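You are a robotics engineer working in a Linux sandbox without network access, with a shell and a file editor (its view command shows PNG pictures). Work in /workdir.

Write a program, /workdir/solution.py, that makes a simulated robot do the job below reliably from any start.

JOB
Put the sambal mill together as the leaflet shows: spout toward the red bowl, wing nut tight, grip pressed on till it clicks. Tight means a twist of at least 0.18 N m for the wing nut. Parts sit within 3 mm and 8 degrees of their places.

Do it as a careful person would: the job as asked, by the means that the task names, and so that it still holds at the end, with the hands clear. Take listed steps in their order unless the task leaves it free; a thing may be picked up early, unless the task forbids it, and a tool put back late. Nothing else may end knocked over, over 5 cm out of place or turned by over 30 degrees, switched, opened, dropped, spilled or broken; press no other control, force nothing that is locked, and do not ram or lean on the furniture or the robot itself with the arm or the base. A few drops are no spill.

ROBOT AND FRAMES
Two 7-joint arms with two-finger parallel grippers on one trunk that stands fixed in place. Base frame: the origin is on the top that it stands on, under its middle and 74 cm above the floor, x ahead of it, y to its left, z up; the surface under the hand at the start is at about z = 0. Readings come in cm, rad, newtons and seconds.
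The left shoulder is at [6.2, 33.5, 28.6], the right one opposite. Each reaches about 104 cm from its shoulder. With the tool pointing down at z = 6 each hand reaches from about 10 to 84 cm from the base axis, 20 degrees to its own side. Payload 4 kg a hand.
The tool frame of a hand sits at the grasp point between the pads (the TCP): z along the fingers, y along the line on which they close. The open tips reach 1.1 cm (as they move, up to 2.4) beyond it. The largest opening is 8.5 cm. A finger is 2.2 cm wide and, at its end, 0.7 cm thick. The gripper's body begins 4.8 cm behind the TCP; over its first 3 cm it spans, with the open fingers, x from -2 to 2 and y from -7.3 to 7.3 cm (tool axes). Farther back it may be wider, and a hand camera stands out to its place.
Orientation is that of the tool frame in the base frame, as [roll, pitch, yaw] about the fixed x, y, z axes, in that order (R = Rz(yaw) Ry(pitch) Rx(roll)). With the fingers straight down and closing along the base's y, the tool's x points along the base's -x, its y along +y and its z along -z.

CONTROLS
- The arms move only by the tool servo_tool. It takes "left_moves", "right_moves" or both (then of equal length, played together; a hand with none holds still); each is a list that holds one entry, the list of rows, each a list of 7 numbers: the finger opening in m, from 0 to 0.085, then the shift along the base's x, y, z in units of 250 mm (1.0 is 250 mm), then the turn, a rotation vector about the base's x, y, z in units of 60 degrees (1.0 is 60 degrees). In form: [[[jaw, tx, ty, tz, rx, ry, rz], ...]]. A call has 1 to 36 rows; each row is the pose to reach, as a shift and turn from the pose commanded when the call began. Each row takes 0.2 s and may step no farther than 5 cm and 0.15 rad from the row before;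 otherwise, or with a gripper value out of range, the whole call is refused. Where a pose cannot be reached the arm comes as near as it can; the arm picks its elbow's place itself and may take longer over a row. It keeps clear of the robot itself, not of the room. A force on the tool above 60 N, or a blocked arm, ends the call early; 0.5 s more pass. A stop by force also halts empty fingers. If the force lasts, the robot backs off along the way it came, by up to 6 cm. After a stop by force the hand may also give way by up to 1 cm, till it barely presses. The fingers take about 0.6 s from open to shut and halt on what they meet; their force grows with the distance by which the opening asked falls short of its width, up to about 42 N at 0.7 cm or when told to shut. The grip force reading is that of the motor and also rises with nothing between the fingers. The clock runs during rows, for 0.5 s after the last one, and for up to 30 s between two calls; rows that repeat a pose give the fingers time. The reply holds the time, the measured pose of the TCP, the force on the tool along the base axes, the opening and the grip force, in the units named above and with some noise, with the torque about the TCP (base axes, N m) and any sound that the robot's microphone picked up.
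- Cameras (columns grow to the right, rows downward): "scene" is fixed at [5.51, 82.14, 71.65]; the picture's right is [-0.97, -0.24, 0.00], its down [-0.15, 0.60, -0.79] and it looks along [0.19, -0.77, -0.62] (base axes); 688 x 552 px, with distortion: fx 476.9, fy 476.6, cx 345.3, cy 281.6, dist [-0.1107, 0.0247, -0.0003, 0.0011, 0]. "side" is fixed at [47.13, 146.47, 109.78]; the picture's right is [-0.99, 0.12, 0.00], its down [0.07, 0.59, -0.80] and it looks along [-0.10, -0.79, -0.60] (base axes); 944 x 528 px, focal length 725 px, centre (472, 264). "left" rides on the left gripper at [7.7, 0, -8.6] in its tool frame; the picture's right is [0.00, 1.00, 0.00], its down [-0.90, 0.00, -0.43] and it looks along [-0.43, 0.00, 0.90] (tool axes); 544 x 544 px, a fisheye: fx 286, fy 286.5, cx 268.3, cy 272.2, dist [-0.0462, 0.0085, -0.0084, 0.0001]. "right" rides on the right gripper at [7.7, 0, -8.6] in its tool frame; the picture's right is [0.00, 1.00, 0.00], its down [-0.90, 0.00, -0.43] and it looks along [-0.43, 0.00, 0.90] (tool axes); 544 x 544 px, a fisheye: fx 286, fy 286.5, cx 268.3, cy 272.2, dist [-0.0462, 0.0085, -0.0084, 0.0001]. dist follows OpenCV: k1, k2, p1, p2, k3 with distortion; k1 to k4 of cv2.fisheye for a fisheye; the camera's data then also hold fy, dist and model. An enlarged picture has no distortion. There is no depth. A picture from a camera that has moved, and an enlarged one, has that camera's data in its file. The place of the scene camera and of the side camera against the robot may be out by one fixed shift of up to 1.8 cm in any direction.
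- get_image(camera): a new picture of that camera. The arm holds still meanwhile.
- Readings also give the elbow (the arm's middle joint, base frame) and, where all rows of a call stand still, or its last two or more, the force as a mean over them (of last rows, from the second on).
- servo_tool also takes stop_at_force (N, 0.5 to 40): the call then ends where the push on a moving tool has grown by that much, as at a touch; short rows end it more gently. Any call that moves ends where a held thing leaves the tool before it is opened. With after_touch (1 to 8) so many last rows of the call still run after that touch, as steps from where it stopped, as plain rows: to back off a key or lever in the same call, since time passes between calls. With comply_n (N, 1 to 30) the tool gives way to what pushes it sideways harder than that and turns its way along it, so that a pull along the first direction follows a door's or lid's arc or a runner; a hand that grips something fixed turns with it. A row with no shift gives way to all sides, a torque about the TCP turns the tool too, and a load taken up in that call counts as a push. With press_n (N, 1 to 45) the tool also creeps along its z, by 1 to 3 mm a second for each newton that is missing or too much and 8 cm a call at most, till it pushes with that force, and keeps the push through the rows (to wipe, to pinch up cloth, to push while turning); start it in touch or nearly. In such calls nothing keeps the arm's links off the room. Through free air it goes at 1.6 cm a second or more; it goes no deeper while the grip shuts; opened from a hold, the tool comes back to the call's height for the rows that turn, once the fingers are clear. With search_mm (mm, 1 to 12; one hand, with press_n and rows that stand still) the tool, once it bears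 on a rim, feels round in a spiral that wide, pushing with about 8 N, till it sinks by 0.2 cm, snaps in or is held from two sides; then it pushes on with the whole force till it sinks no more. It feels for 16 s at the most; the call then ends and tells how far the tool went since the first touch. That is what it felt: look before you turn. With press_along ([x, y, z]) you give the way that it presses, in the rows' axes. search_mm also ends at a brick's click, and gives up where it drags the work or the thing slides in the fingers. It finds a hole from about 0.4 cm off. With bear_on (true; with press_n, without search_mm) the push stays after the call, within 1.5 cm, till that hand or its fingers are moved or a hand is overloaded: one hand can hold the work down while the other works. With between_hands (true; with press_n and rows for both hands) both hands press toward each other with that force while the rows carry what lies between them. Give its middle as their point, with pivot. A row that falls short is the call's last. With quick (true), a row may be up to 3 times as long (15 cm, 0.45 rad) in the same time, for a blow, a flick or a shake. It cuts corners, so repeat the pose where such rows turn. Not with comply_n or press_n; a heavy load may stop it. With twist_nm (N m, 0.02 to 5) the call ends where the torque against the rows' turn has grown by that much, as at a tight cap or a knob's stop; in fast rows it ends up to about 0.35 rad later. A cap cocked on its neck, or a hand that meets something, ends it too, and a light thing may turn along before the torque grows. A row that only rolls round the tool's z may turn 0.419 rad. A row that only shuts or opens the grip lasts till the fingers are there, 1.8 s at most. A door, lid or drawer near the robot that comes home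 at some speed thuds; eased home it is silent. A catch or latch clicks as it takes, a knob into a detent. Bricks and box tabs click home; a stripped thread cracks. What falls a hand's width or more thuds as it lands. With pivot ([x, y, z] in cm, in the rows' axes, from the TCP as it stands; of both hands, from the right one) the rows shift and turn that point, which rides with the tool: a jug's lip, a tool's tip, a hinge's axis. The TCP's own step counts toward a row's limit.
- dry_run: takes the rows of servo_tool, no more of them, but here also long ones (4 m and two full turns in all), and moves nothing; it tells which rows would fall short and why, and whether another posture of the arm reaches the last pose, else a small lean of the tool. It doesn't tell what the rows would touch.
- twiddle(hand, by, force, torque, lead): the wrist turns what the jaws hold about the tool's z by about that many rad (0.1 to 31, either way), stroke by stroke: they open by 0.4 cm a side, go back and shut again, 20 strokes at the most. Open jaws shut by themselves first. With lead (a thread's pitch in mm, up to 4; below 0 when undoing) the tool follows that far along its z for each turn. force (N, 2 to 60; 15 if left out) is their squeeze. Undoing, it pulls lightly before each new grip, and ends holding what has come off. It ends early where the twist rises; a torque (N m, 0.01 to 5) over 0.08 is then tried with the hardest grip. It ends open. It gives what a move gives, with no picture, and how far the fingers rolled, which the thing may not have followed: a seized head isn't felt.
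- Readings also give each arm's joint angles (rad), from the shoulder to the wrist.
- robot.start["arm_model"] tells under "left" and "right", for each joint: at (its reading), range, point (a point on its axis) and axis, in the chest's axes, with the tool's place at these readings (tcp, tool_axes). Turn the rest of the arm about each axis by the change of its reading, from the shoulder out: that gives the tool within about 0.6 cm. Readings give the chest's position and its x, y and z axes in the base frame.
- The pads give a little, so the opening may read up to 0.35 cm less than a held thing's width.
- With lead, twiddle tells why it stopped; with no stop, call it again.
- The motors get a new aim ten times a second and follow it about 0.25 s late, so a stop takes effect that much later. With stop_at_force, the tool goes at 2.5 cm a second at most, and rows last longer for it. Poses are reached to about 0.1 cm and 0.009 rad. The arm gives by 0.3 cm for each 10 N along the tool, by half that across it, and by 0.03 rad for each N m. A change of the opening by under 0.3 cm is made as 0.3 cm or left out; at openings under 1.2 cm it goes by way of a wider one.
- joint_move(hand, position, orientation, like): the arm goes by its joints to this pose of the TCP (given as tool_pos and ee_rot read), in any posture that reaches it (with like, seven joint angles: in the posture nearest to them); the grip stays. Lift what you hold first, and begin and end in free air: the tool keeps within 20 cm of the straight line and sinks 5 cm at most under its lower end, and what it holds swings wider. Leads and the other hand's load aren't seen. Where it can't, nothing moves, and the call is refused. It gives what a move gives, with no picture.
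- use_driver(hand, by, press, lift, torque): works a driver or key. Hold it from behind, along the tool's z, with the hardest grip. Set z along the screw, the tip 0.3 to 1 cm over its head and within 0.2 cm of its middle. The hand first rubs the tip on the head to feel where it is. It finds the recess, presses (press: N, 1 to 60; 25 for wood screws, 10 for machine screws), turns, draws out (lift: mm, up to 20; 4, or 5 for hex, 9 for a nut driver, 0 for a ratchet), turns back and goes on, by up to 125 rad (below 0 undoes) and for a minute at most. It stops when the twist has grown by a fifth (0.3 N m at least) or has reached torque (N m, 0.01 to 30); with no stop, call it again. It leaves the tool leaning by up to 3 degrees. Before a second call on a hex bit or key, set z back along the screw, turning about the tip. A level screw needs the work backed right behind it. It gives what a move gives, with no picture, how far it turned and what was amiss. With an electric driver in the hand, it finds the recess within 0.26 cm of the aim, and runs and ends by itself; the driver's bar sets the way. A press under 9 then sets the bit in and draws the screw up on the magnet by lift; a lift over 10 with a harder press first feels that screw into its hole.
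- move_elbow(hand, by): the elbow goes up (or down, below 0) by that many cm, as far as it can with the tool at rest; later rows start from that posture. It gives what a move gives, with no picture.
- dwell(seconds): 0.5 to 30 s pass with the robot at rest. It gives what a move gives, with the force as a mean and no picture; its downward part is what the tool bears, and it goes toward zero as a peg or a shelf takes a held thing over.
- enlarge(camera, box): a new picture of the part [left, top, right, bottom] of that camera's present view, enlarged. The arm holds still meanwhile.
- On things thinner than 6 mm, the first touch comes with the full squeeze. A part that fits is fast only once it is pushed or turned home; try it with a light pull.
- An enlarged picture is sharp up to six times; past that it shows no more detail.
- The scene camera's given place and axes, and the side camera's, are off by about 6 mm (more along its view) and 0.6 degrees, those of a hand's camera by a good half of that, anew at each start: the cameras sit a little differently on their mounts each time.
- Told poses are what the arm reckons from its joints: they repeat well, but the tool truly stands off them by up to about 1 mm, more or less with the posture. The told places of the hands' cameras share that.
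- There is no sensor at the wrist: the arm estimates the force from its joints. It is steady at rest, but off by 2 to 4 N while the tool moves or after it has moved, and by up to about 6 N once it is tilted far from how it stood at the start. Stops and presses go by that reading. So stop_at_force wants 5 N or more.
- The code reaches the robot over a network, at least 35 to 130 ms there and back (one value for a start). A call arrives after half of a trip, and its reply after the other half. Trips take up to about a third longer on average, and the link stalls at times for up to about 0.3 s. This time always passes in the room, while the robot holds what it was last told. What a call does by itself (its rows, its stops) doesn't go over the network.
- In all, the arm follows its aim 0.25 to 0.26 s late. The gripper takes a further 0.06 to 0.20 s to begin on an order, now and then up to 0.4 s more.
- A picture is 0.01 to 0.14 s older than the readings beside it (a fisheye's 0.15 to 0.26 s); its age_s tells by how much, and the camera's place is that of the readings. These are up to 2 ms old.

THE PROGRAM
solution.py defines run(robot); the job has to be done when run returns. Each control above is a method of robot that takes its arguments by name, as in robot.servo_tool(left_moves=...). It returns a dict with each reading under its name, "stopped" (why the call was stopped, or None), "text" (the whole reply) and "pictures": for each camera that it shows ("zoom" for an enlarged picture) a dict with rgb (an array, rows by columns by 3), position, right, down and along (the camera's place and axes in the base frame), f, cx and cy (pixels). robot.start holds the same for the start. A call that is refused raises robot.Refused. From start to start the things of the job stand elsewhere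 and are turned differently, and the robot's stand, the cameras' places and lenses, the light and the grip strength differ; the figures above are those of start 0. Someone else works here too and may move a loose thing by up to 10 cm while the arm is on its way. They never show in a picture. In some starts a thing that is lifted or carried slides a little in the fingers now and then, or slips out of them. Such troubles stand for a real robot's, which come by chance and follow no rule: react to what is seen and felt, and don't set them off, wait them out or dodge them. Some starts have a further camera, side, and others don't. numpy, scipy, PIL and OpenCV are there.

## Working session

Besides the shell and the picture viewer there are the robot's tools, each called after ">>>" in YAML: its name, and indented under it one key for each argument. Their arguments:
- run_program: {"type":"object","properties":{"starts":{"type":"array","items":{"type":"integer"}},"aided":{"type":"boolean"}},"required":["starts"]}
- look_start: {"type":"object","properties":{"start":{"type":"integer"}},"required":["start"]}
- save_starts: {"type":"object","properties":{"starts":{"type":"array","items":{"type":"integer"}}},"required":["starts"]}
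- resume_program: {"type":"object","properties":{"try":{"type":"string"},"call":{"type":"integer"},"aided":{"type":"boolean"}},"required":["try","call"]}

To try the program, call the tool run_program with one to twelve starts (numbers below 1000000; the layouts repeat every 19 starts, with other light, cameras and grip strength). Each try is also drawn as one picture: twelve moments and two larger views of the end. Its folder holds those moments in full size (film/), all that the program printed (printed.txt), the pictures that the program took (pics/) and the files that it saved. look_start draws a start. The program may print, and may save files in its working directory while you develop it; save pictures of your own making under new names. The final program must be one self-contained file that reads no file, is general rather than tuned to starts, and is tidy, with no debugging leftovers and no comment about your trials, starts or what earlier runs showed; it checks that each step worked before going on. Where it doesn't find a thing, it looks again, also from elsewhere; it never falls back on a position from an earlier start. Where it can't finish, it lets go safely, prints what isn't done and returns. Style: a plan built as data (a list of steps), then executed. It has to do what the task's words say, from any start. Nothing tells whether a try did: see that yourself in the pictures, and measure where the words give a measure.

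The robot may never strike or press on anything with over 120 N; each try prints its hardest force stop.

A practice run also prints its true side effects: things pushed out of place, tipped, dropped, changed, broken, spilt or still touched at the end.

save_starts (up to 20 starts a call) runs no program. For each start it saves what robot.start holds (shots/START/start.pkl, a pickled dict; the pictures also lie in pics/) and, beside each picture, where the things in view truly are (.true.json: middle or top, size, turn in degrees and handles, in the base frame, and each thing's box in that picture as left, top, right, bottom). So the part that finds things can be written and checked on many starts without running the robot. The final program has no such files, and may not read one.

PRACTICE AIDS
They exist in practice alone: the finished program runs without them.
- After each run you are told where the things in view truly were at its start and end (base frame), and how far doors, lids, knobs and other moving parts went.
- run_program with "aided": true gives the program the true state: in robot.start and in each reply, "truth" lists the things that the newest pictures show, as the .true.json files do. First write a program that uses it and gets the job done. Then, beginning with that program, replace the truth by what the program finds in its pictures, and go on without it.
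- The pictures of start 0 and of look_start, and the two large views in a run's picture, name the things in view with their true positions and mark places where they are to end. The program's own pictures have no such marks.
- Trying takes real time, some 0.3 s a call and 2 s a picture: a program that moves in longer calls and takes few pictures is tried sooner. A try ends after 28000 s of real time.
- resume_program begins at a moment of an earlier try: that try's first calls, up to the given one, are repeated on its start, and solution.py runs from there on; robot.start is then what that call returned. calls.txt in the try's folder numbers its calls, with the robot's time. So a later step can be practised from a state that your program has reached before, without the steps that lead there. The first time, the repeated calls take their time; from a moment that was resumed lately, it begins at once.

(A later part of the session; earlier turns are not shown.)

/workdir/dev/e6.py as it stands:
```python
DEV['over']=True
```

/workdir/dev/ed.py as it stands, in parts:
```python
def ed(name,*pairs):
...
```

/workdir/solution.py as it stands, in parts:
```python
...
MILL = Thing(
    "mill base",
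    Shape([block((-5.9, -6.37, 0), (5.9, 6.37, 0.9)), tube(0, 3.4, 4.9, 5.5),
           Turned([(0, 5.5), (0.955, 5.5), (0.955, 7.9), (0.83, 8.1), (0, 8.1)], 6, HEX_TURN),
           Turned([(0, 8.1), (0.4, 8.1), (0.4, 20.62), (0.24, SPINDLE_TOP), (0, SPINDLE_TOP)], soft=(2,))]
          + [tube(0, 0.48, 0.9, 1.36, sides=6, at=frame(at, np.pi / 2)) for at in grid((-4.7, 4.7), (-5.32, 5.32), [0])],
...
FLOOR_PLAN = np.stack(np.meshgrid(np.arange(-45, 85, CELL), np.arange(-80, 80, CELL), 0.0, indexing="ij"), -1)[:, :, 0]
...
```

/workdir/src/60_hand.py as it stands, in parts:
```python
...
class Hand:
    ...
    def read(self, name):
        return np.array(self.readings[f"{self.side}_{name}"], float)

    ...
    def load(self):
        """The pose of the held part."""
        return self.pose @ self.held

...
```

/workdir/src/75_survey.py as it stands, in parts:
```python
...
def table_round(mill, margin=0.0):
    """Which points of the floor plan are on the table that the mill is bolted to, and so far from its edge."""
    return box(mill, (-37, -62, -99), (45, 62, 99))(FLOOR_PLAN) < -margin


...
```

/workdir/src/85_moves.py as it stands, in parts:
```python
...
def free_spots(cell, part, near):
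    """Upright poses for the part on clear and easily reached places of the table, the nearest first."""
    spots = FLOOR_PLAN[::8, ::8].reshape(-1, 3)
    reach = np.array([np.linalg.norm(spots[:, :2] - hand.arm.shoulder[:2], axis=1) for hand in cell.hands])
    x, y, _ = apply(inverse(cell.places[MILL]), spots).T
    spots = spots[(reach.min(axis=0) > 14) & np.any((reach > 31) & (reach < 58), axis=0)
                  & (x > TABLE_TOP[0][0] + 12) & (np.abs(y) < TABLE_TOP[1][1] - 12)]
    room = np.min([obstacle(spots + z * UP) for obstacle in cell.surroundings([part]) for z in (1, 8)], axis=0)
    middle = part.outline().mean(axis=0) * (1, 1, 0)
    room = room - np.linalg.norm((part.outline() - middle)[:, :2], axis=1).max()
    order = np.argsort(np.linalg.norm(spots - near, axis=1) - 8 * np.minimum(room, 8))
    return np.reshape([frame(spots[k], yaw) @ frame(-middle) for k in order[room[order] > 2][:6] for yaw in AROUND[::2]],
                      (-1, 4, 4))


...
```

```bash
cd /workdir; cat src/90_steps.py src/95_plan.py
```

```text
# ---------------------------------------------------------------- putting parts on the mill

HOVER = 3.0
BOSS_TOP = 8.05
DOWN = [0, 0, -1]


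@dataclass
class Seat:
    """Where a part belongs."""
    part: Part
    place: np.ndarray            # in the frame of the base
    base: Thing = MILL           # any other than the mill is free to turn on the spindle
    post: Thing = MILL           # what it slides onto
    top: float = SPINDLE_TOP     # the post's height in its own frame
    swing: float = 0.0           # how far it may have to be turned on the post; it then goes on at any angle
    drop: float = 0.0            # how far above its place the fingers have to leave it


def post_watcher(cell, hand, goal, top, swing):
    """Bring the other hand's camera to where it sees the held part and the post from the side."""
    mouth = np.r_[goal[:2, 3], top]
    focus = np.vstack([along(mouth - 1.2 * UP, mouth, 16)] + ([apply(hand.load, hand.part.outline())] if hand.part else []))
    tools = viewpoints(mouth + UP, AROUND, (18, 32), (28, 38, 50), (-12, -25))
    eyes = (tools @ MOUNT)[:, :3, 3]
    blockers = np.vstack([hand.arm.balls(hand.joints, hand.width), TRUNK_BALLS])
    seen = np.array([in_sight(eye, focus, blockers).mean() for eye in eyes])
    across = np.cross(*(unit((eye - mouth) * (1, 1, 0)) for eye in (eyes, (hand.pose @ MOUNT)[:3, 3])))
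    merits = 5 * seen * np.linalg.norm(across, axis=1) - np.linalg.norm(eyes - mouth, axis=1) / 25
    seated = [goal @ frame(yaw=turn) @ inverse(hand.held) for turn in {0, swing / 2, swing} if hand.part]
    needed = [obstacle for tool in seated for back in (0, BACK_OFF)
              for obstacle in hand.arm.obstacles(hand.arm.joints(backed(tool, back)))]
    hand.other.set_jaw(OPEN)
    cell.take_view(hand.other, tools, merits, needed)


def both_views(hand, points):
    return [one.look(points) for one in (hand, hand.other)]


def measure(cell, hand, seat, mouth, slid=False):
    """Measure with both cameras how the part sits in the fingers, against the post in the same pictures."""
    part, guess = hand.part, hand.load
    views = both_views(hand, np.vstack([apply(guess, part.outline()), mouth + 1.5 * np.vstack([np.eye(3), -np.eye(3)])]))
    screens = [(thing.shape, cell.places[thing]) for thing in cell.mounted]

    def fitted(guess, slack):
        doubt = slack * np.array([1, 1, 1, 0.15, 0.15, 0.15 * bool(part.period)])
        return refine(part.shape, guess, views, doubt, slack, screens, (0.08, 0.08, 0.08, 0, 0, 0),
                      (seat.post.shape, cell.places[seat.post]))

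    fit = fitted(guess, 0.35)
    if slid or fit.support < 0.55:
        pads, home = hand.pose[:3, [0, 2, 1]].T, apply(hand.pose, fingertip(hand.span) * UP - UP)
        widest = 24 if fit.support > 0.55 else 72
        found = [search(part.shape, nudged(frame(home), np.r_[0, 0, 0, turn * DEG * pads[2]]) @ shifted(guess, -home),
                        views, 1.2, screens=screens, plane=pads) for turn in range(-widest, widest + 1, 6)]
        fit = max(fit, fitted(max(found, key=lambda one: one[1])[0], 0.5), key=lambda fit: fit.support)
    if fit.support < 0.55:
        fit = max(fit, fitted(fitted(fit.pose, 1.2).pose, 0.35), key=lambda fit: fit.support)
    if fit.support < 0.4:
        raise Trouble(f"the {part.name} is not to be seen where the fingers should hold it")
    hand.held = inverse(hand.pose) @ fit.pose


def follow_base(cell, hand, seat, goal):
    """Measure how the seat's base stands turned on the spindle; give the goal turned with it."""
    base, place = seat.base, cell.places[seat.base]
    if base is MILL:
        return goal
    views, screens = both_views(hand, apply(place, base.outline()[-32:] * 1.15)), cell.screens(base)
    guess = search(base.shape, place, views, 0.2, np.arange(-30, 30, 2) * DEG, 2, screens)[0]
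    fit = refine(base.shape, guess, views, (0.1, 0.1, 0.1, 0, 0, 0.1), 0.3, screens, (0.08, 0.08, 0.08, 0, 0, 0))
    cell.places[base] = place @ frame(yaw=wrap(yaw_of(fit.pose) - yaw_of(place), base.period))
    return cell.places[base] @ inverse(place) @ goal


def line_up(cell, hand, seat, goal, height):
    """Bring the held part over its post, just above a height."""
    def rise_to(gap):
        hand.go(shifted(goal, (height + gap - goal[2, 3]) * UP) @ inverse(hand.held), 0.5, stop_at_force=TOUCH + 5)

    rise_to(0.8)
    measure(cell, hand, seat, np.r_[goal[:2, 3], height])
    rise_to(0.35)


def present(cell, seat):
    """Fetch the part and hold it just above its post; give the hand and the part's goal."""
    turns = AROUND if seat.swing else seat.part.turns()
    goals = np.array([cell.places[seat.base] @ seat.place @ frame(seat.drop * UP, turn) for turn in turns])
    top = cell.places[seat.post][2, 3] + seat.top
    rise = top + HOVER - goals[0, 2, 3]
    hand = take(cell, seat.part, goals, rise, seat.swing)
    goal = shifted(hover(cell, hand, goals, rise, cell.mounted, seat.swing), -seat.drop * UP)
    post_watcher(cell, hand, goal, top, seat.swing)
    goal = follow_base(cell, hand, seat, goal)
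    measure(cell, hand, seat, np.r_[goal[:2, 3], top], slid=True)
    line_up(cell, hand, seat, goal, top)
    return hand, goal


def press_rows(hand, steps, force, **options):
    """Run rows that shift and turn the held part while it is pressed down; give how far it sank."""
    before = hand.load[2, 3]
    hand.play(steps, press_n=force, press_along=DOWN, **options)
    hand.check_grip()
    return before - hand.load[2, 3]


def feel_in(hand):
    """Feel round for the hole with a part that is caught on an edge; tell whether it sank."""
    return press_rows(hand, np.zeros((2, 6)), 7.0, search_mm=2.5) > 0.4


def twist_in(hand, turns, sink):
    """Press the held part down and turn it by small steps until it has sunk by so much; tell whether it did."""
    before = hand.load[2, 3]
    for turn in turns:
        pivot = [float(v) for v in hand.load[:3, 3] - hand.pose[:3, 3]]
        press_rows(hand, np.arange(1, 4)[:, None] * (0, 0, 0, 0, 0, turn / 3), 5.0, pivot=pivot)
        if hand.load[2, 3] < before - sink:
            return True
    return False


def work_loose(hand, seat, goal):
    """Try to get a part past whatever has stopped it above its seat; tell whether it sank."""
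    height = hand.load[2, 3]
    if seat.swing and abs(height - BOSS_TOP) < 0.3:
        return twist_in(hand, [seat.swing / 14] * 14, 0.35)
    if seat.swing and height < BOSS_TOP:
        return twist_in(hand, np.array([-3, -3, -3, 9, 3]) * DEG, 0.2)
    return feel_in(hand)


def is_seated(place, goal, drop=0.0):
    off = place[:3, 3] - goal[:3, 3]
    return np.hypot(*off[:2]) < 0.4 and -0.35 < off[2] < 0.25 + drop and tilt_of(place) < (8 + 15 * drop) * DEG


def slide_on(cell, seat):
    """Slide a part down the spindle to its seat."""
    hand, goal = present(cell, seat)
    for _ in range(8):
        lower(hand, goal[2, 3] + (seat.drop or -0.2))
        if not is_seated(hand.load, goal, seat.drop) and work_loose(hand, seat, goal):
            continue
        measure(cell, hand, seat, hand.load[:3, 3])
        if not seat.part.period:
            goal = frame(goal[:3, 3], yaw_of(hand.load))
        if is_seated(hand.load, goal, seat.drop):
            return leave(cell, hand, seat, goal)
        height = hand.load[2, 3]
        hand.shift(0.8 * UP, 0.3)
        goal = follow_base(cell, hand, seat, goal)
        line_up(cell, hand, seat, goal, height)
    raise Trouble(f"the {seat.part.name} does not go down to its seat")


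def inspect(cell, hand, seat, drop):
    """Check with both cameras that the part is on its seat, or within drop above it."""
    part, guess = seat.part, cell.places[seat.part]
    goal, screens = cell.places[seat.base] @ seat.place, cell.screens(part)
    views = both_views(hand, apply(guess, part.outline() * 1.2))
    if part is NUT:
        guess = search(part.shape, guess, views, 0.2, np.arange(-45, 46, 5) * DEG, 2, screens)[0]
    fit = refine(part.shape, guess, views, (0.3, 0.3, 0.5, 0.05, 0.05, 0.1 * bool(part.period)), 0.6, screens)
    turn = wrap(yaw_of(fit.pose) - yaw_of(goal), part.period or 2 * np.pi)
    if fit.support < 0.4:
        cell.lose(part)
        raise Trouble(f"the {part.name} is not to be seen on the mill")
    if not is_seated(fit.pose, goal, drop + 0.15) or part is PAN and abs(turn) > 6 * DEG:
        cell.places[part] = fit.pose
        raise Trouble(f"the {part.name} is not on its seat")
    cell.places[part] = goal @ frame(np.clip(fit.pose[2, 3] - goal[2, 3], 0, drop) * UP, turn)


def leave(cell, hand, seat, goal):
    let_go(cell, hand, goal)
    inspect(cell, hand, seat, seat.drop)
    cell.mounted.append(seat.part)


# ---------------------------------------------------------------- the wing nut and the grip

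THREAD_START, PITCH = 20.3, 0.125
TIGHT = 0.3                   # N m; what is asked for, and the error of the arm's reading on top


def stroke(hand, share, rows, **options):
    """Turn the held nut by a share of half a turn, following its thread; give the share that it went."""
    before = yaw_of(hand.pose)
    hand.play(np.arange(1, rows + 1)[:, None] * (0, 0, -PITCH / 2, 0, 0, -np.pi) * share / rows, **options)
    return (wrap(before - yaw_of(hand.pose) - np.pi / 2) + np.pi / 2) / np.pi


def regrip(cell, hand):
    """Open the fingers, turn back by half a turn, square up with the spindle, and take the nut again."""
    hand.set_jaw(5.5)
    hand.play(np.arange(1, 23)[:, None] * (0, 0, 0, 0, 0, np.pi / 22))
    square = pointing_down(np.r_[cell.places[MILL][:2, 3], hand.aim[2]], yaw_of(hand.pose))
    if np.any(np.abs(difference(hand.pose, square)) > (0.12, 0.12, 1, 0.012, 0.012, 1)):
        hand.aim = np.r_[hand.pose[:2, 3], hand.aim[2]]
        place = frame(np.r_[square[:2, 3], hand.load[2, 3]], yaw_of(hand.load))
        hand.go(square)
        hand.held = inverse(square) @ place
    hand.set_jaw(hand.span - 1.0)
    hand.check_grip()


def start_nut(cell, seat):
    """Turn the nut onto the thread until a light pull no longer lifts it."""
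    hand, _ = present(cell, seat)
    if tilt_of(hand.held) < 175 * DEG or np.hypot(*inverse(hand.held)[:2, 3]) > 0.4:
        lift(cell, hand)
        put_aside(cell, hand)
        raise Trouble("the wing nut sat askew in the fingers")
    for _ in range(3):
        if lower(hand, THREAD_START - 0.3, 0.1) > THREAD_START + 0.25:
            feel_in(hand)
        stroke(hand, 1, 22, press_n=4.0, press_along=DOWN)
        height = hand.load[2, 3]
        hand.shift(0.5 * UP, 0.1, stop_at_force=TOUCH)
        if hand.load[2, 3] < height + 0.25:
            cell.mounted.append(NUT)
            return regrip(cell, hand)
        stroke(hand, -1, 22)
    raise Trouble("the wing nut does not take the thread")


def tighten_nut(cell, seat):
    """Run the nut down by half turns until it twice in a row stands up to the twist."""
    hand = next((hand for hand in cell.hands if hand.part is NUT), None)
    if not hand:
        transfer = plan_transfer(cell, NUT, NUT.holds, cell.places[NUT][None], HOVER, cell.mounted, seat.swing)
        if not transfer:
            raise Trouble("neither hand can turn the wing nut")
        hand = grasp(cell, NUT, transfer)
    left, stops = 1.0, 0
    for _ in range(45):
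        if left < 0.02:
            regrip(cell, hand)
            left += 1
        if stops:
            went = stroke(hand, 0.08, 16, twist_nm=TIGHT)
        else:
            far = hand.load[2, 3] > seat.place[2, 3] + 0.3
            went = stroke(hand, left, int(np.ceil(min(left, 1) * (12 if far else 36))), twist_nm=TIGHT)
        log('   went', round(went*180,1)); snap(hand)
        left, stops = left - went, stops + 1 if hand.stopped else 0
        if stops == 2:
            dev_tight(cell, hand)
            let_go(cell, hand, hand.load)
            return inspect(cell, hand, seat, 0.0)
    raise Trouble("the wing nut does not get tight")


def press_grip(cell, seat):
    """Press on the top of the grip with the shut fingertips until it snaps home."""
    top = cell.places[GRIP] @ frame(GRIP.outline()[:, 2].max() * UP)
    pushes = [hold for lean in (0, 18, -18, 32, -32)
              for hold in holds((0, 0, 0), 0.0, ALL_ROUND, lean, aside=1.1 * np.sign(lean), cost=abs(lean) / 20)]
    tools = top @ np.array([push.tool for push in pushes])
    paths = np.stack([shifted(tools, height * UP) for height in (5, 2, -1)], 1)
    rated = [rate_moves(hand.arm, paths, hand_balls(0.0), [TABLE], cell.surroundings([GRIP]) + [hand.other.arm.column])
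             for hand in cell.hands]
    merits = np.array([(merit > 0) * (merit + 2 - [push.cost for push in pushes]) for _, merit in rated])
    if not merits.any():
        raise Trouble("neither hand can press on the grip")
    side, best = np.unravel_index(merits.argmax(), merits.shape)
    hand = cell.hands[side]
    cell.make_room(hand)
    hand.set_jaw(0.0)
    cell.travel(hand, rated[side][0][best])
    hand.go(shifted(tools[best], UP), 1.0, stop_at_force=TOUCH + 2)
    hand.shift(-2.0 * UP, 0.2, stop_at_force=TOUCH)
    for force in (15, 21, 27, 33, 40):
        hand.play(np.zeros((5, 6)), press_n=force, press_along=DOWN)
        snapped = any("snap" in sound or "click" in sound for sound in hand.sounds + hand.other.sounds)
        if snapped:
            break
    hand.shift(6 * UP, 1.0)
    hand.set_jaw(OPEN)
    post_watcher(cell, hand, top, top[2, 3] - 3, 0.0)
    inspect(cell, hand, seat, 0.0)
    if not snapped:
        raise Trouble("the grip did not click")
# ---------------------------------------------------------------- the job

@dataclass
class Step:
    what: str
    action: object
    seat: Seat = None


NUT_SEAT = Seat(NUT, frame(19.46 * UP), swing=-195 * DEG)
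GRIP_SEAT = Seat(GRIP, frame(CRANK_PIN + UP), base=CRANK, post=CRANK, top=3.0, drop=0.8)
PLAN = [
    Step("pan on the boss, spout toward the bowl", slide_on, Seat(PAN, frame(5.5 * UP, 90 * DEG))),
    Step("lower burr on the boss", slide_on, Seat(LOWER_BURR, frame(5.86 * UP), swing=70 * DEG)),
    Step("brass spacer in the lower burr", slide_on, Seat(SPACER, frame(8.56 * UP), drop=0.8)),
    Step("upper burr on the spacer", slide_on, Seat(UPPER_BURR, frame(9.16 * UP, 90 * DEG))),
    Step("hopper on the upper burr", slide_on, Seat(HOPPER, frame(10.76 * UP))),
    Step("crank on the upper burr's hexagon", slide_on, Seat(CRANK, frame(7.8 * UP, 180 * DEG), base=UPPER_BURR)),
    Step("nylon washer on the crank", slide_on, Seat(WASHER, frame(18.56 * UP))),
    Step("wing nut started on the thread", start_nut, NUT_SEAT),
    Step("wing nut tight", tighten_nut, NUT_SEAT),
    Step("grip on the crank's pin", slide_on, GRIP_SEAT),
    Step("grip pressed home", press_grip, GRIP_SEAT),
]
TRIES = 5


def recover(cell):
    """Get both hands into free air after a step went wrong."""
    for hand in cell.hands:
        if hand.part in cell.mounted:
            let_go(cell, hand, hand.load)
        elif hand.gripping:
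            if hand.load[2, 3] < 5 or cell.on_post(hand.load):
                lift(cell, hand)
        else:
            if hand.part:
                cell.lose(hand.part, hand.load)
                hand.part = None
                hand.set_jaw(hand.span + LOOSE)
            if hand.pose[2, 3] < 12:
                back_away(hand)


def clear_hands(cell):
    """Put down whatever is still held, and take the hands away."""
    for hand in sorted(cell.hands, key=lambda hand: hand.part is None):
        try:
            recover(cell)
            if hand.part:
                put_aside(cell, hand)
            cell.park(hand)
        except Trouble as trouble:
            print(f"Clearing the {hand.side} hand: {trouble}")


def run(robot):
    cell = Cell(robot)
    number, failures, troubled = 0, [0] * len(PLAN), False
    while number < len(PLAN) and failures[number] < TRIES:
        step = PLAN[number]
        try:
            if troubled:
                recover(cell)
            step.action(cell, step.seat)
            number, troubled = number + 1, False
        except Trouble as trouble:
            print(f"{step.what}: {trouble}")
            failures[number], troubled = failures[number] + 1, True
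            number = min([number] + [k for k, earlier in enumerate(PLAN) if earlier.seat and earlier.seat.part not in cell.mounted])
    clear_hands(cell)
    print("Not done: " + "; ".join(step.what for step in PLAN[number:]) if number < len(PLAN) else "The mill is assembled.")
```

```bash
cd /workdir; for f in dev/common.py dev/hook.py dev/h_aid.py dev/offline.py dev/t_det.py dev/r_survey.py dev/mk.sh dev/ed.py dev/d8.py dev/t_plan.py; do echo "#### $f"; cat $f; done; cut -c1-300 dev/layouts.py
```

```text
#### dev/common.py
import pickle, time
np.set_printoptions(precision=2,suppress=True,linewidth=170)
def true_pose(t):
    y=t['yaw']*DEG; c=np.array([*t['centre'][:2],t['foot_top_z'][0]]); d=np.array([np.cos(y),np.sin(y),0])
    if t['name']=='spouted pan': return frame(c+1.73*d,y+np.pi)
    if t['name']=='crank': return frame(c-4.8*d,y)
    return frame(c,y)
def fill_from_truth(cell,T):
    b=T['sambal bowl']; yaw=(b['yaw']-180)*DEG
    mill=frame((*b['centre'][:2],0),yaw)@frame((0,-11.5,0)); cell.places[MILL]=mill; cell.places[BOWL]=frame((*b['centre'][:2],0))
    for p in PARTS:
        if p.name in T: cell.places[p]=true_pose(T[p.name])
    if SPACER in cell.places and WASHER in cell.places:
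        a,b=cell.places[SPACER][:3,3],cell.places[WASHER][:3,3]; cell.places[PEG_BOARD]=frame((a+b)/2*(1,1,0),np.arctan2(*(b-a)[1::-1]))
    cell.fixtures+=[wall(apply(mill,(45.,0,0)),-mill[:3,0]),wall(apply(mill,(0,-80.,0)),mill[:3,1])]+[box(mill@frame((16,y,0)),(-11,-8,0),(11,8,8)) for y in(50,-50)]
    t=T['leaflet'] if 'leaflet' in T else None
    if not t: cell.fixtures+=room_round(mill,find_leaflet([h.view(cell.robot.start['pictures'][h.side]) for h in cell.hands],mill).pose); return
    t=t; s=np.array(t['size']); lf=frame(t['centre'],t['yaw']*DEG)
    cell.fixtures+=[box(lf,(-21,-9.65+k*4,-13.3),(21,9.65,-13.3+min(26.5,(k+1)*8))) for k in range(4)]
#### dev/hook.py
# ---- dev hook: logging, overlays, truth
import pickle, time, traceback, base64, zlib
LOG=open('log.txt','w'); DEV=dict(n=0,T={},pic=0,cell=None)
def log(*a): print(*a,file=LOG,flush=True)
def fmt(d): return f'{d[:3]} {(d[3:]/DEG).round(1)}'
_call=Hand.call
def call(h,control,**k):
    try: r=_call(h,control,**k)
    except Trouble as e: log('  REFUSED',e); raise
    DEV['n']+=1
    snd=[l.strip() for l in r['text'].split('\n') if 'heard' in l]
    opt={a:(np.round(b,1).tolist() if a!='hand' else '') for a,b in k.items() if a in('press_n','stop_at_force','twist_nm','search_mm')}
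    if control!='dwell' or h.part:
        log(f'[{DEV["n"]} {r["clock"]:.0f}s] {h.side[0]} {control[:5]}',opt or '',h.pose[:3,3],('z=%.2f'%h.load[2,3]) if h.part else '','F',h.read('wrist_force').round(1),'Mz',h.read('moment')[2],'w',h.width,h.stopped or '',*snd)
    if 'search_mm' in k: log('     ',r['text'].split('\n')[0][:300])
    if snd: print(f'[{DEV["n"]}]',*snd)
    return r
Hand.call=call
_view=Hand.view
def view(h,p): return _view(h,p)
class Spy:
    def __init__(s,r): s._r=r; s.start=r.start; s.Refused=r.Refused; DEV['T'].update({t['name']:t for t in r.start.get('truth') or []})
    def __getattr__(s,n):
        f=getattr(s._r,n)
        def g(**k):
            x=f(**k)
            if n in('get_image','enlarge'): DEV['n']+=1
            for t in x.get('truth') or []:
                o=DEV['T'].get(t['name']); c=DEV['cell']
                if o and c and np.linalg.norm(np.subtract(o['centre'],t['centre']))>0.5 and not any(h.part and h.part.name==t['name'] for h in c.hands): log('  TRUTH moved',t['name'],o['centre'],'->',t['centre'],t.get('yaw'))
                DEV['T'][t['name']]=t
            return x
        return g
def dump(tag,views,items,screens=(),fixes=None):
    ims=[]
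    for v in views[:3]:
        im=np.clip((v.rgb/255.)**.7*255,0,255).astype(np.uint8).copy()
        for k,(sh,pose) in enumerate(items):
            pts,_=visible_edges(sh,pose,v,max(0.05,9*v.pixel_size(pose[:3,3])),[(t,p) for t,p in list(items)+list(screens) if t is not sh])
            if len(pts):
                for u in v.project(apply(pose,pts),fixes[list(dict.fromkeys(w.lens for w in views)).index(v.lens)] if fixes else None): cv2.circle(im,(int(u[0]*16),int(u[1]*16)),18,((255,255,0),(0,255,255))[k>0],-1,cv2.LINE_AA,4)
        ims.append(cv2.resize(im,(600,600),interpolation=cv2.INTER_AREA))
    cv2.imwrite(f'ov{DEV["n"]:03d}_{tag}.jpg',np.hstack(ims)[...,::-1],[1,80])
NAMES={id(t.shape):t.name for t in PARTS+[MILL,BOWL,PEG_BOARD,LEAFLET]}
_refine=refine
def refine(shape,pose,views,doubt=FLAT,slack=.25,screens=(),camera_doubt=(0,)*6,anchor=None):
    import sys
    f=_refine(shape,pose,views,doubt,slack,screens,camera_doubt,anchor); who=sys._getframe(1).f_code.co_name; name=NAMES.get(id(shape),'?')
    if who in('sight','fitted','follow_base','calibrate','inspect','confirm'):
        log(f'    fit {who} {name}',fmt(difference(pose,f.pose)),'sup %.2f'%f.support,*([x[:3,3] for x in f.fixes] if any(camera_doubt) else []))
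        if who!='calibrate' and (who!='sight' or f.support<.6): dump(who+'_'+name.split()[-1],views,[(shape,f.pose)]+([anchor] if anchor else []),screens,f.fixes)
    return f
def save_state(c,tag):
    st=dict(n=DEV['n'],places={t.name:p for t,p in c.places.items()},mounted=[t.name for t in c.mounted],fix=[h.lens.fix for h in c.hands],jaw=[h.jaw for h in c.hands],
      held=[(h.part.name if h.part else None,h.held,h.span) for h in c.hands],T=DEV['T'],start={k:(v if k!='pictures' else {s:{**p,'rgb':p['rgb'][:,:,:0]} for s,p in v.items() if s in('left','right')}) for k,v in c.robot.start.items() if k in('pictures','arm_model','chest position','chest axes')})
    open(f'state_{tag}.txt','w').write(base64.b64encode(zlib.compress(pickle.dumps(st))).decode()); log('STATE',tag,DEV['n'])
def truth_find(c,part):
    if part not in c.places:
        c.hands[0].look(); c.hands[1].look(); c.robot.get_image(camera='scene'); t=DEV['T'][part.name]; log('  FIND',t); c.places[part]=true_pose(t)
        if t.get('tilt',0)>20: print('DROPPED',t); raise SystemExit
def wrap_steps():
    for k,s in enumerate(PLAN):
        def act(c,seat,f=s.action,s=s,k=k):
            DEV['cell']=c; log('==',s.what,'cpu',round(time.process_time()))
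            try: f(c,seat)
            except Trouble as e: log('  TROUBLE',e); raise
            if seat: log('  TRUTH',{a:b for a,b in DEV['T'].get(seat.part.name,{}).items() if a in('centre','foot_top_z','yaw','tilt')})
            save_state(c,k)
        s.action=act
def snap(h):
    h.other.look(apply(h.load,h.part.outline()*1.5)); T=DEV['T']; t=T.get(h.part.name)
    if t: log('   snap',t['foot_top_z'],t['yaw'],'crank',T['crank']['foot_top_z'],T['crank']['yaw'],'washer',T['nylon washer']['foot_top_z'],T['nylon washer']['yaw'])
def dev_tight(c,h):
    log('   TIGHT z',h.load[2,3].round(2))
    if not DEV.get('over'): return
    y0=yaw_of(h.pose); out=[]; n0=None
    for k in range(22):
        m=np.mean([c.robot.dwell(seconds=.5)[h.side+'_moment'][2] for _ in range(5)])
        h.other.look(apply(h.load,NUT.outline()*1.5)); n=DEV['T']['wing nut']['yaw']; n0=n if n0 is None else n0
        out.append('%.0f/%.0f:%.2f'%(wrap(y0-yaw_of(h.pose))/DEG,wrap(n0-n,360),m))
        if any('crack' in s for s in h.sounds) or abs(m)>1.3: break
        stroke(h,(1 if k<8 else 3)/180,3)
    log('OVER',' '.join(out),h.sounds)
#### dev/h_aid.py
def aided_setup(c,seat):
    T=DEV['T']; n=min(LAYOUTS,key=lambda n:np.median([np.linalg.norm(np.subtract(t['centre'],LAYOUTS[n][k]['centre'])) for k,t in T.items() if k in LAYOUTS[n]]))
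    log('layout',n); T.update({k:v for k,v in LAYOUTS[n].items() if k not in T})
    fill_from_truth(c,T)
    for h in c.hands: c.park(h.other); c.calibrate(h)
Cell.find=truth_find
PLAN.insert(0,Step('setup',aided_setup))
wrap_steps()
_run=run
def run(robot):
    try: _run(Spy(robot))
    except SystemExit: pass
#### dev/offline.py
import glob,json,sys
for f in sorted(glob.glob('/workdir/src/*.py')): exec(open(f).read())
exec(open('/workdir/dev/common.py').read())
class FakeRobot:
    class Refused(Exception): pass
    def __init__(s,n): s.start=pickle.load(open(f'/workdir/shots/{n}/start.pkl','rb'))
def truth_of(n):
    T={}
    for f in glob.glob(f'/workdir/shots/{n}/pics/*.true.json'):
        for t in json.load(open(f))['things']: T[t['name']]=t
    T.update(pickle.load(open(f'/workdir/surv/{n%19}.pkl','rb'))['truth'])
    return T
import base64,zlib
def load_state(run,k):
    st=pickle.loads(zlib.decompress(base64.b64decode(open(f'/workdir/runs/{run}/state_{k}.txt').read()))); n=int(run.split('start')[1])
    r=FakeRobot(n%19); r.start.update({k:v for k,v in st['start'].items() if k!='pictures'}); c=Cell(r); fill_from_truth(c,truth_of(n%19)); by={t.name:t for t in PARTS+[MILL,BOWL,PEG_BOARD]}
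    c.places={by[k]:v for k,v in st['places'].items()}; c.mounted=[by[k] for k in st['mounted']]
    def swing(h,j,tool=None):
        t=h.arm.posture(j)[2]; h.readings.update({f'{h.side}_joint angles':j,f'{h.side}_tool_pos':t[:3,3],f'{h.side}_ee_rot':Rotation.from_matrix(t[:3,:3]).as_euler('xyz')})
    Hand.swing=swing
    return c
def survey_set(n):
    d=pickle.load(open(f'/workdir/surv/{n}.pkl','rb')); c=Cell(FakeRobot(n)); views=[]
    for h,f in zip(c.hands,d['fix']): h.lens.fix=f
    for data,right,bl in d['views']:
        v=View(data,c.hands[int(right)].lens,8.5); v.blockers=bl; views.append(v)
    return c,views,d
#### dev/t_det.py
exec(open('/workdir/dev/offline.py').read())
TN={'chilli tub':'sealed chilli tub','shallot tub':'sealed shallot tub','red bowl':'sambal bowl'}
for n in map(int,sys.argv[1:]):
    c,views,d=survey_set(n); T=truth_of(n); t0=time.time(); mill=d['mill']; table=table_round(mill,1)
    table&=np.min([o(FLOOR_PLAN) for o in TRUNK+[h.arm.column for h in c.hands]],axis=0)>1
    places={MILL:mill,LEAFLET:d['leaflet']}; out=[]
    for th in [BOWL,*TUBS,PEG_BOARD,CRANK,GRIP,PAN,HOPPER,UPPER_BURR,LOWER_BURR,NUT]:
        t=T.get(TN.get(th.name,th.name)); res=[]
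        for patch in patches(views,th,table,places):
            spot,extent=patch.mean(axis=0),np.ptp(patch,axis=0).max(); some=best_views(views,spot+(TUB_HEIGHT if th in TUBS else LOW)*UP)
            scr=[(o.shape,p) for o,p in places.items() if np.linalg.norm(p[:3,3]-spot)<25]
            res.append(match(th,spot,np.clip(.3*extent,1.5,7),some,[(0,0)],scr))
        res.sort(key=lambda r:-r[1])
        if not res: out.append(f'{th.name[:5]}:NONE'); continue
        p,s=res[0]; places[th]=p; tp=true_pose(t) if t else p; e=np.linalg.norm((p-tp)[:2,3]); ey=abs(wrap(yaw_of(p)-yaw_of(tp),th.period))/DEG if th.period>2 else 0
        out.append(f'{th.name.split()[-1][:3]}{s*100:.0f}'+(f'/{res[1][1]*100:.0f}' if len(res)>1 else '')+(f'!{e:.1f},{ey:.0f}' if e>.4 or ey>5 else ''))
    print(n,*out,f'{time.time()-t0:.0f}s',flush=True)
#### dev/r_survey.py
class Spy:
    def __init__(s,r): s._r=r; s.T={t['name']:t for t in r.start.get('truth',[])}; s.start=r.start; s.Refused=r.Refused
    def __getattr__(s,n):
        f=getattr(s._r,n)
        def g(**k):
            x=f(**k)
            for t in x.get('truth') or []: s.T[t['name']]=t
            return x
        return g
def run(robot):
    robot=Spy(robot); c=Cell(robot); t0=time.process_time()
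    views=[h.view(robot.start['pictures'][h.side]) for h in c.hands]
    c.places[MILL],c.places[BOWL]=find_mill(views); lf=find_leaflet(views,c.places[MILL])
    c.fixtures+=room_round(c.places[MILL],lf.pose)+[padded(TABLE,9)]
    try:
        for h in c.hands:
            c.park(h.other); w=c.calibrate(h); views+=w
            d=difference(np.eye(4),h.lens.fix); print(h.side,d[:3],d[3:]/DEG,c.places[MILL][:2,3],round(yaw_of(c.places[MILL])/DEG,2),h.readings['clock'])
        P=FLOOR_PLAN.reshape(-1,3); q=apply(inverse(c.places[MILL]),P)[:,:2]
        P=P[np.all((q>np.array(TABLE_TOP[0])+2)&(q<(22,58)) &(q>(-99,-58)),axis=1)][::3]
        P=P[np.min([o(P) for o in TRUNK+[h.arm.column for h in c.hands]],axis=0)>2]
        def good(v): return v.shows(P)&(np.linalg.norm(P-v.eye,axis=1)<v.eye[2]*1.6)
        cover=sum(good(v)*1 for v in views)
        for k in range(3):
            print('uncovered',(cover<1).mean().round(3),(cover<2).mean().round(3))
            if (cover<2).sum()<10: break
            v=c.explore(P[cover<2])
            if v is None: print('no view'); break
            views.append(v); cover+=good(v)
    except Trouble as e: print('TROUBLE',e)
    print('clock',c.hands[0].readings['clock'],'cpu',round(time.process_time()-t0))
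    pickle.dump(dict(views=[(v.data,v.lens is c.hands[1].lens,v.blockers) for v in views],fix=[h.lens.fix for h in c.hands],mill=c.places[MILL],leaflet=lf.pose,truth=robot.T),open('set.pkl','wb'))
#### dev/mk.sh
#!/bin/bash
cd /workdir; cat src/*.py dev/common.py dev/hook.py "$@" > solution.py; python -c "import ast;ast.parse(open('solution.py').read())"
#### dev/ed.py
def ed(name,*pairs):
    import glob
    p,=glob.glob(f'/workdir/src/{name}*') if not name.endswith('.py') else ['/workdir/'+name]; s=open(p).read()
    for old,new in zip(pairs[::2],pairs[1::2]):
        if isinstance(old,tuple):
            a=s.index(old[0]); b=s.index(old[1],a+1) if old[1] else len(s); s=s[:a]+new+s[b:]
        else:
            assert s.count(old)==1,(name,s.count(old),old); s=s.replace(old,new)
    open(p,'w').write(s)
#### dev/d8.py
exec(open('/workdir/dev/offline.py').read())
rows=[]
for n,k in zip(map(int,sys.argv[1::2]),map(int,sys.argv[2::2])):
    c,views,d=survey_set(n); v=views[k]
    logs=np.log(cv2.GaussianBlur(v.rgb,(0,0),1.2)+6); t=np.stack([logs[...,0]-logs[...,1],logs[...,2]-logs[...,1],logs[...,1]],-1)
    P=FLOOR_PLAN[::4,::4].reshape(-1,3); P=P[(np.linalg.norm(P-(15,0,0),axis=1)<42)]; P=P[v.shows(P)]
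    ref=np.median(sample(t,v.project(P)),axis=0); t=t-ref
    vis=np.clip(128+np.stack([t[...,0]*900,t[...,2]*150,t[...,1]*900],-1),0,255)
    rows.append(np.vstack([v.rgb,vis]).astype(np.uint8))
cv2.imwrite('/tmp/m.jpg',cv2.resize(np.hstack(rows),None,fx=.9,fy=.9,interpolation=cv2.INTER_AREA)[...,::-1])
#### dev/t_plan.py
exec(open('/workdir/dev/offline.py').read())
for n in map(int,sys.argv[1:]):
    cell=Cell(FakeRobot(n)); T=truth_of(n)
    fill_from_truth(cell,T); mill=cell.places[MILL]; out=[]; t=time.time()
    seats=[s.seat for s in PLAN if s.action in (slide_on,start_nut)]
    if len(seats)<9: seats+=[Seat(NUT,frame(19.46*UP),swing=-np.pi),Seat(GRIP,frame(CRANK_PIN+UP),CRANK,3.0)]
    for s in seats:
        p=s.part; post=cell.places[s.post]
        goals=np.array([cell.places[s.base]@s.place@frame((0,0,s.drop),yaw=a) for a in p.turns() ] if not s.swing else [cell.places[s.base]@s.place@frame(yaw=a) for a in AROUND])
        if p in cell.places:
            tr=plan_transfer(cell,p,p.holds,goals,post[2,3]+s.top+3-goals[0][2,3],list(cell.mounted),s.swing); tag=''
            if not tr:
                tag='STAGE '; tr=plan_transfer(cell,p,[*p.holds,*p.spare_holds],free_spots(cell,p,cell.places[p][:3,3]),5.0,[])
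            out.append(f'{p.name.split()[0][:5]}:'+tag+(f'{tr.hand.side[0]}{np.arccos(min(1,-tr.hold.tool[2,2]))/DEG:.0f}'+(f'w{tr.hold.width}' if p in (PAN,CRANK,NUT) else '') if tr else 'NONE'))
        else: out.append(p.name[:7]+':?')
        cell.places[p]=goals[0]; cell.mounted.append(p)
    print(n,*out,f'({time.time()-t:.0f}s)',flush=True)
LAYOUTS={0: {'spouted pan': {'name': 'spouted pan', 'centre': [28.0, 28.4, 1.2], 'size': [14.5, 10.6, 2.4], 'yaw': -167.0, 'tilt': 0, 'foot_top_z': [0.0, 2.4]}, 'lower burr': {'name': 'lower burr', 'centre': [42.3, 17.4, 1.5], 'size': [5.7, 5.7, 3.0], 'yaw': 106.0, 'tilt': 0, 'foot_top_z': [0.0, 3.0
```

```bash
cd /workdir; cat > /tmp/e.py <<'EOF'
exec(open('/workdir/dev/ed.py').read())
ed('85', ('    spots = FLOOR_PLAN[::8, ::8].reshape(-1, 3)\n','    room = np.min([obstacle(spots'),
'''    spots = FLOOR_PLAN[::8, ::8][table_round(cell.places[MILL], 12)[::8, ::8]]
    reach = np.array([np.linalg.norm(spots[:, :2] - hand.arm.shoulder[:2], axis=1) for hand in cell.hands])
    spots = spots[(reach.min(axis=0) > 14) & np.any((reach > 31) & (reach < 58), axis=0)]
''')
ed('dev/common.py',"for h in cell.hands],mill).pose); return","for h in cell.hands],mill)); return")
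EOF
python /tmp/e.py; dev/mk.sh dev/layouts.py dev/e6.py dev/h_aid.py; python dev/t_plan.py 0 6; python - <<'EOF'
import pickle
for n in (0,3):
    d=pickle.load(open(f'/workdir/surv/{n}.pkl','rb'))
    for k,t in d['truth'].items(): print(n,k,t['centre'],t['size'],t.get('yaw'))
EOF
```

```text
0 spout:r19w0.4 lower:l39 brass:r39 upper:l0 hoppe:l30 crank:l0w1.6 nylon:l0 wing:STAGE l32w1.8 crank:r0 (5s)
6 spout:r19w0.4 lower:r39 brass:l39 upper:l0 hoppe:l30 crank:STAGE l18w0.8 nylon:l0 wing:STAGE l32w1.8 crank:r0 (8s)
0 spouted pan [28.0, 28.4, 1.2] [14.5, 10.6, 2.4] -167.0
0 lower burr [42.3, 17.4, 1.5] [5.7, 5.7, 3.0] 106.0
0 brass spacer [18.4, -2.9, 1.9] [2.3, 2.3, 0.6] -57.0
0 upper burr [34.2, -18.8, 4.7] [5.7, 5.7, 9.4] 162.0
0 hopper [21.0, -29.3, 2.9] [9.6, 9.6, 5.8] -156.0
0 crank [41.8, -24.9, 1.5] [12.4, 2.9, 3.0] 89.0
0 nylon washer [21.5, -7.6, 2.1] [3.0, 3.0, 0.9] -57.0
0 wing nut [17.8, 45.2, 1.0] [4.0, 1.9, 2.1] -128.0
0 crank grip [16.9, 13.8, 2.9] [3.0, 3.0, 5.8] 19.0
0 sambal bowl [29.0, 14.5, 2.1] [9.2, 9.0, 4.1] 180.0
0 leaflet [59.7, 3.7, 13.3] [42.0, 19.3, 26.5] -97.0
0 sealed chilli tub [45.0, -47.0, 4.0] [13.6, 19.6, 8.0] -90.0
0 peg board [19.9, -5.2, 1.0] [11.0, 5.0, 2.0] -57.0
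0 sealed shallot tub [45.0, 53.0, 4.0] [13.6, 19.6, 8.0] -90.0
3 spouted pan [26.7, 25.4, 1.2] [14.5, 10.6, 2.4] 157.0
3 lower burr [29.0, 9.5, 1.5] [5.7, 5.7, 3.0] -7.0
3 brass spacer [3.2, -10.7, 1.9] [2.3, 2.3, 0.6] -79.0
3 upper burr [-5.5, -25.7, 4.7] [5.7, 5.7, 9.4] 102.0
3 hopper [24.9, -22.4, 2.9] [9.6, 9.6, 5.8] 25.0
3 crank [37.3, -37.4, 1.5] [12.4, 2.9, 3.0] 50.0
3 nylon washer [4.2, -16.2, 2.1] [3.0, 3.0, 0.9] -79.0
3 wing nut [9.8, 9.2, 1.0] [4.0, 1.9, 2.1] -68.0
3 crank grip [5.0, 22.9, 2.9] [3.0, 3.0, 5.8] 14.0
3 leaflet [50.7, -7.4, 13.3] [42.0, 19.3, 26.5] -87.0
3 sambal bowl [19.0, 9.5, 2.1] [9.2, 9.0, 4.1] 180.0
3 sealed chilli tub [35.0, -52.0, 4.0] [13.6, 19.6, 8.0] -90.0
3 peg board [3.7, -13.5, 1.0] [11.0, 5.0, 2.0] -79.0
3 sealed shallot tub [35.0, 48.0, 4.0] [13.6, 19.6, 8.0] -90.0
```

>>> run_program:
  starts: [22,24,26,28,31,35]
  aided: true

```text
start 22: the program ran to its end; ended at 1020 s after 598 calls; force stops 0; side effects: none; picture: runs/020_start22/film.png
truly, at the start (base frame, cm): spouted pan middle [26.7, 25.4, 1.2], turned 157.0 degrees; lower burr middle [29.0, 9.5, 1.5], turned -7.0 degrees; brass spacer middle [3.2, -10.7, 1.9], turned -79.0 degrees; upper burr middle [-5.5, -25.7, 4.7], turned 102.0 degrees; hopper middle [24.9, -22.4, 2.9], turned 25.0 degrees; crank middle [37.3, -37.4, 1.5], turned 50.0 degrees; nylon washer middle [4.2, -16.2, 2.1], turned -79.0 degrees; wing nut middle [9.8, 9.2, 1.0], turned -68.0 degrees; crank grip middle [5.0, 22.9, 2.9], turned 14.0 degrees; leaflet middle [50.7, -7.4, 13.3], turned -87.0 degrees; sambal bowl middle [19.0, 9.5, 2.1], turned 180.0 degrees
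truly, at the end (base frame, cm): spouted pan middle [19.1, -0.1, 6.7], turned -93.0 degrees; lower burr middle [19.0, -2.0, 7.4], turned -149.0 degrees; brass spacer middle [19.0, -2.0, 8.9], turned 179.0 degrees; upper burr middle [19.0, -2.0, 13.9], turned 143.0 degrees; hopper middle [19.0, -2.2, 13.7], turned -6.0 degrees; crank middle [18.3, -6.9, 18.5], turned -98.0 degrees; nylon washer middle [19.0, -2.0, 19.0], turned -10.0 degrees; wing nut middle [19.0, -2.0, 20.5], turned -99.0 degrees; crank grip middle [17.6, -11.9, 20.9], turned 25.0 degrees; sealed shallot tub middle [35.0, 48.0, 4.0], turned -90.0 degrees; sealed chilli tub middle [35.0, -52.0, 4.0], turned -90.0 degrees
[479] heard: snap
The mill is assembled.

start 24: the program ran to its end; ended at 1095 s after 647 calls; force stops 0; side effects: none; picture: runs/020_start24/film.png
truly, at the start (base frame, cm): spouted pan middle [25.5, 24.0, 1.2], turned -78.0 degrees; lower burr middle [9.4, 4.7, 1.5], turned -87.0 degrees; brass spacer middle [12.2, -17.1, 1.9], turned -101.0 degrees; upper burr middle [-0.5, -13.9, 4.7], turned -154.0 degrees; hopper middle [30.4, -29.6, 2.9], turned 23.0 degrees; crank middle [30.8, -16.1, 1.5], turned 167.0 degrees; nylon washer middle [11.1, -22.6, 2.1], turned -101.0 degrees; wing nut middle [11.3, 12.5, 1.0], turned -27.0 degrees; crank grip middle [12.7, 25.8, 2.9], turned 4.0 degrees; sambal bowl middle [24.0, 9.5, 2.1], turned 180.0 degrees; leaflet middle [55.1, -14.0, 13.3], turned -94.0 degrees
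truly, at the end (base frame, cm): spouted pan middle [24.1, -0.1, 6.7], turned -92.0 degrees; lower burr middle [24.0, -2.0, 7.4], turned -153.0 degrees; brass spacer middle [24.0, -2.0, 8.9], turned 94.0 degrees; upper burr middle [24.0, -2.0, 13.9], turned 86.0 degrees; hopper middle [24.0, -2.1, 13.7], turned -6.0 degrees; crank middle [23.5, -7.0, 18.5], turned -96.0 degrees; nylon washer middle [24.1, -2.0, 19.0], turned 0.0 degrees; wing nut middle [24.0, -2.0, 20.5], turned -84.0 degrees; crank grip middle [23.0, -12.0, 20.9], turned -21.0 degrees; sealed shallot tub middle [40.0, 48.0, 4.0], turned -90.0 degrees; sealed chilli tub middle [40.0, -52.0, 4.0], turned -90.0 degrees
pan on the boss, spout toward the bowl: the spouted pan is no longer where it was
crank on the upper burr's hexagon: the crank is not properly in the fingers
wing nut started on the thread: the wing nut is not properly in the fingers
[528] heard: snap
The mill is assembled.

start 26: the program ran to its end; ended at 1063 s after 577 calls; force stops 0; side effects: none; picture: runs/020_start26/film.png
truly, at the start (base frame, cm): spouted pan middle [46.3, 52.7, 1.2], turned 61.0 degrees; lower burr middle [10.3, 48.6, 1.5], turned 164.0 degrees; brass spacer middle [24.1, 9.3, 1.9], turned -115.0 degrees; upper burr middle [7.0, 11.6, 4.7], turned 24.0 degrees; hopper middle [36.2, 8.4, 2.9], turned 176.0 degrees; crank middle [12.8, -7.7, 1.5], turned 163.0 degrees; nylon washer middle [21.8, 4.2, 2.1], turned -115.0 degrees; wing nut middle [34.8, 54.6, 1.0], turned 94.0 degrees; crank grip middle [18.3, 56.5, 2.9], turned 68.0 degrees; leaflet middle [58.5, 16.6, 13.3], turned -78.0 degrees; sambal bowl middle [29.0, 34.5, 2.1], turned 180.0 degrees; peg board middle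 [22.9, 6.8, 1.0], turned -115.0 degrees
truly, at the end (base frame, cm): spouted pan middle [29.1, 24.9, 6.7], turned -92.0 degrees; lower burr middle [29.0, 23.0, 7.4], turned 27.0 degrees; brass spacer middle [29.0, 23.0, 8.9], turned 0.0 degrees; upper burr middle [29.0, 23.0, 13.9], turned 87.0 degrees; hopper middle [29.0, 23.0, 13.7], turned 161.0 degrees; crank middle [28.6, 18.0, 18.5], turned -95.0 degrees; nylon washer middle [29.1, 23.0, 19.0], turned -6.0 degrees; wing nut middle [29.0, 23.0, 20.5], turned 159.0 degrees; crank grip middle [28.2, 13.0, 20.9], turned -94.0 degrees; sealed chilli tub middle [45.0, -27.0, 4.0], turned -90.0 degrees; sambal bowl middle [29.0, 34.5, 2.1], turned 180.0 degrees
[457] heard: snap
The mill is assembled.

start 28: the program ran to its end; ended at 528 s after 240 calls; force stops 0; side effects: none; picture: runs/020_start28/film.png
truly, at the start (base frame, cm): spouted pan middle [35.6, 50.3, 1.2], turned -26.0 degrees; lower burr middle [32.8, 26.1, 1.5], turned 16.0 degrees; brass spacer middle [10.6, 11.4, 1.9], turned -100.0 degrees; upper burr middle [28.5, 35.0, 4.7], turned 172.0 degrees; hopper middle [21.7, 3.6, 2.9], turned -62.0 degrees; crank middle [-3.3, 17.8, 1.5], turned -112.0 degrees; nylon washer middle [9.6, 5.9, 2.1], turned -100.0 degrees; wing nut middle [17.9, 54.1, 1.0], turned 105.0 degrees; crank grip middle [5.5, 68.5, 2.9], turned 19.0 degrees; leaflet middle [48.2, 18.6, 13.3], turned -90.0 degrees
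truly, at the end (base frame, cm): spouted pan middle [19.0, 25.0, 6.7], turned -90.0 degrees; lower burr middle [18.7, 22.9, 19.8], turned -135.0 degrees; brass spacer middle [10.6, 11.4, 1.9], turned -100.0 degrees; upper burr middle [28.5, 35.0, 4.7], turned 172.0 degrees; hopper middle [21.7, 3.6, 2.9], turned -62.0 degrees; crank middle [-3.3, 17.8, 1.5], turned -112.0 degrees; nylon washer middle [9.6, 5.9, 2.1], turned -100.0 degrees; wing nut middle [17.9, 54.1, 1.0], turned 105.0 degrees; crank grip middle [5.5, 68.5, 2.9], turned 19.0 degrees; sambal bowl middle [19.0, 34.5, 2.1], turned 180.0 degrees; peg board middle [10.1, 8.6, 1.0], turned -100.0 degrees; leaflet middle [48.2, 18.6, 13.3], turned -90.0 degrees
[99] heard: thud
lower burr on the boss: the left arm was stopped: stopped (left hand): the held thing left the tool; the commanded pose is now the measured one
lower burr on the boss: the lower burr does not go down to its seat
lower burr on the boss: the lower burr is not properly in the fingers
DROPPED {'name': 'lower burr', 'centre': [18.7, 22.9, 19.8], 'size': [5.7, 5.7, 3.0], 'yaw': -135.0, 'tilt': 34, 'foot_top_z': [16.4, 23.2]}

start 31: the program ran to its end; ended at 1140 s after 646 calls; force stops 0; side effects: none; picture: runs/020_start31/film.png
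truly, at the start (base frame, cm): spouted pan middle [26.3, 28.4, 1.2], turned -11.0 degrees; lower burr middle [39.4, 2.5, 1.5], turned -14.0 degrees; brass spacer middle [20.6, -12.7, 1.9], turned -87.0 degrees; upper burr middle [-5.3, -12.4, 4.7], turned 170.0 degrees; hopper middle [25.3, -29.4, 2.9], turned 153.0 degrees; crank middle [14.4, -38.5, 1.5], turned -99.0 degrees; nylon washer middle [20.9, -18.2, 2.1], turned -87.0 degrees; wing nut middle [20.2, 44.9, 1.0], turned 85.0 degrees; crank grip middle [4.4, 23.2, 2.9], turned 110.0 degrees; leaflet middle [54.5, 1.8, 13.3], turned -89.0 degrees; sambal bowl middle [24.0, 14.5, 2.1], turned 180.0 degrees; peg board middle [20.8, -15.5, 1.0], turned -87.0 degrees
truly, at the end (base frame, cm): spouted pan middle [24.1, 4.9, 6.7], turned -93.0 degrees; lower burr middle [24.0, 3.0, 7.4], turned 30.0 degrees; brass spacer middle [24.0, 2.9, 8.9], turned 94.0 degrees; upper burr middle [24.0, 3.0, 13.9], turned 145.0 degrees; hopper middle [24.0, 2.9, 13.7], turned -4.0 degrees; crank middle [23.5, -1.9, 18.5], turned -96.0 degrees; nylon washer middle [24.0, 3.1, 19.0], turned -7.0 degrees; wing nut middle [24.0, 3.0, 20.5], turned -88.0 degrees; crank grip middle [22.9, -6.9, 20.9], turned -94.0 degrees; sealed chilli tub middle [40.0, -47.0, 4.0], turned -90.0 degrees; sealed shallot tub middle [40.0, 53.0, 4.0], turned -90.0 degrees
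lower burr on the boss: the lower burr is no longer where it was
[523] heard: snap
The mill is assembled.

start 35: the program ran to its end; ended at 1240 s after 640 calls; force stops 0; side effects: none; picture: runs/020_start35/film.png
truly, at the start (base frame, cm): spouted pan middle [34.2, 19.7, 1.2], turned 179.0 degrees; lower burr middle [3.6, -12.2, 1.5], turned -110.0 degrees; brass spacer middle [16.3, -18.5, 1.9], turned -87.0 degrees; upper burr middle [27.3, -28.1, 4.7], turned -89.0 degrees; hopper middle [23.5, -41.7, 2.9], turned 44.0 degrees; crank middle [5.8, -44.3, 1.5], turned -26.0 degrees; nylon washer middle [16.5, -24.1, 2.1], turned -87.0 degrees; wing nut middle [12.6, 20.5, 1.0], turned -180.0 degrees; crank grip middle [10.4, 15.1, 2.9], turned -81.0 degrees; leaflet middle [47.1, -15.6, 13.3], turned -103.0 degrees; sambal bowl middle [19.0, 4.5, 2.1], turned 180.0 degrees
truly, at the end (base frame, cm): spouted pan middle [19.1, -5.1, 6.7], turned -92.0 degrees; lower burr middle [19.0, -7.0, 7.4], turned -93.0 degrees; brass spacer middle [19.0, -7.1, 8.9], turned -70.0 degrees; upper burr middle [19.0, -7.0, 13.9], turned 148.0 degrees; hopper middle [18.9, -7.0, 13.7], turned 179.0 degrees; crank middle [18.8, -11.9, 18.5], turned -93.0 degrees; nylon washer middle [19.0, -7.0, 19.0], turned -16.0 degrees; wing nut middle [19.0, -7.0, 20.5], turned 21.0 degrees; crank grip middle [18.5, -17.0, 20.9], turned -89.0 degrees; sealed shallot tub middle [35.0, 43.0, 4.0], turned -90.0 degrees; sealed chilli tub middle [35.0, -57.0, 4.0], turned -90.0 degrees
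pan on the boss, spout toward the bowl: the spouted pan is no longer where it was
[518] heard: snap
The mill is assembled.
```

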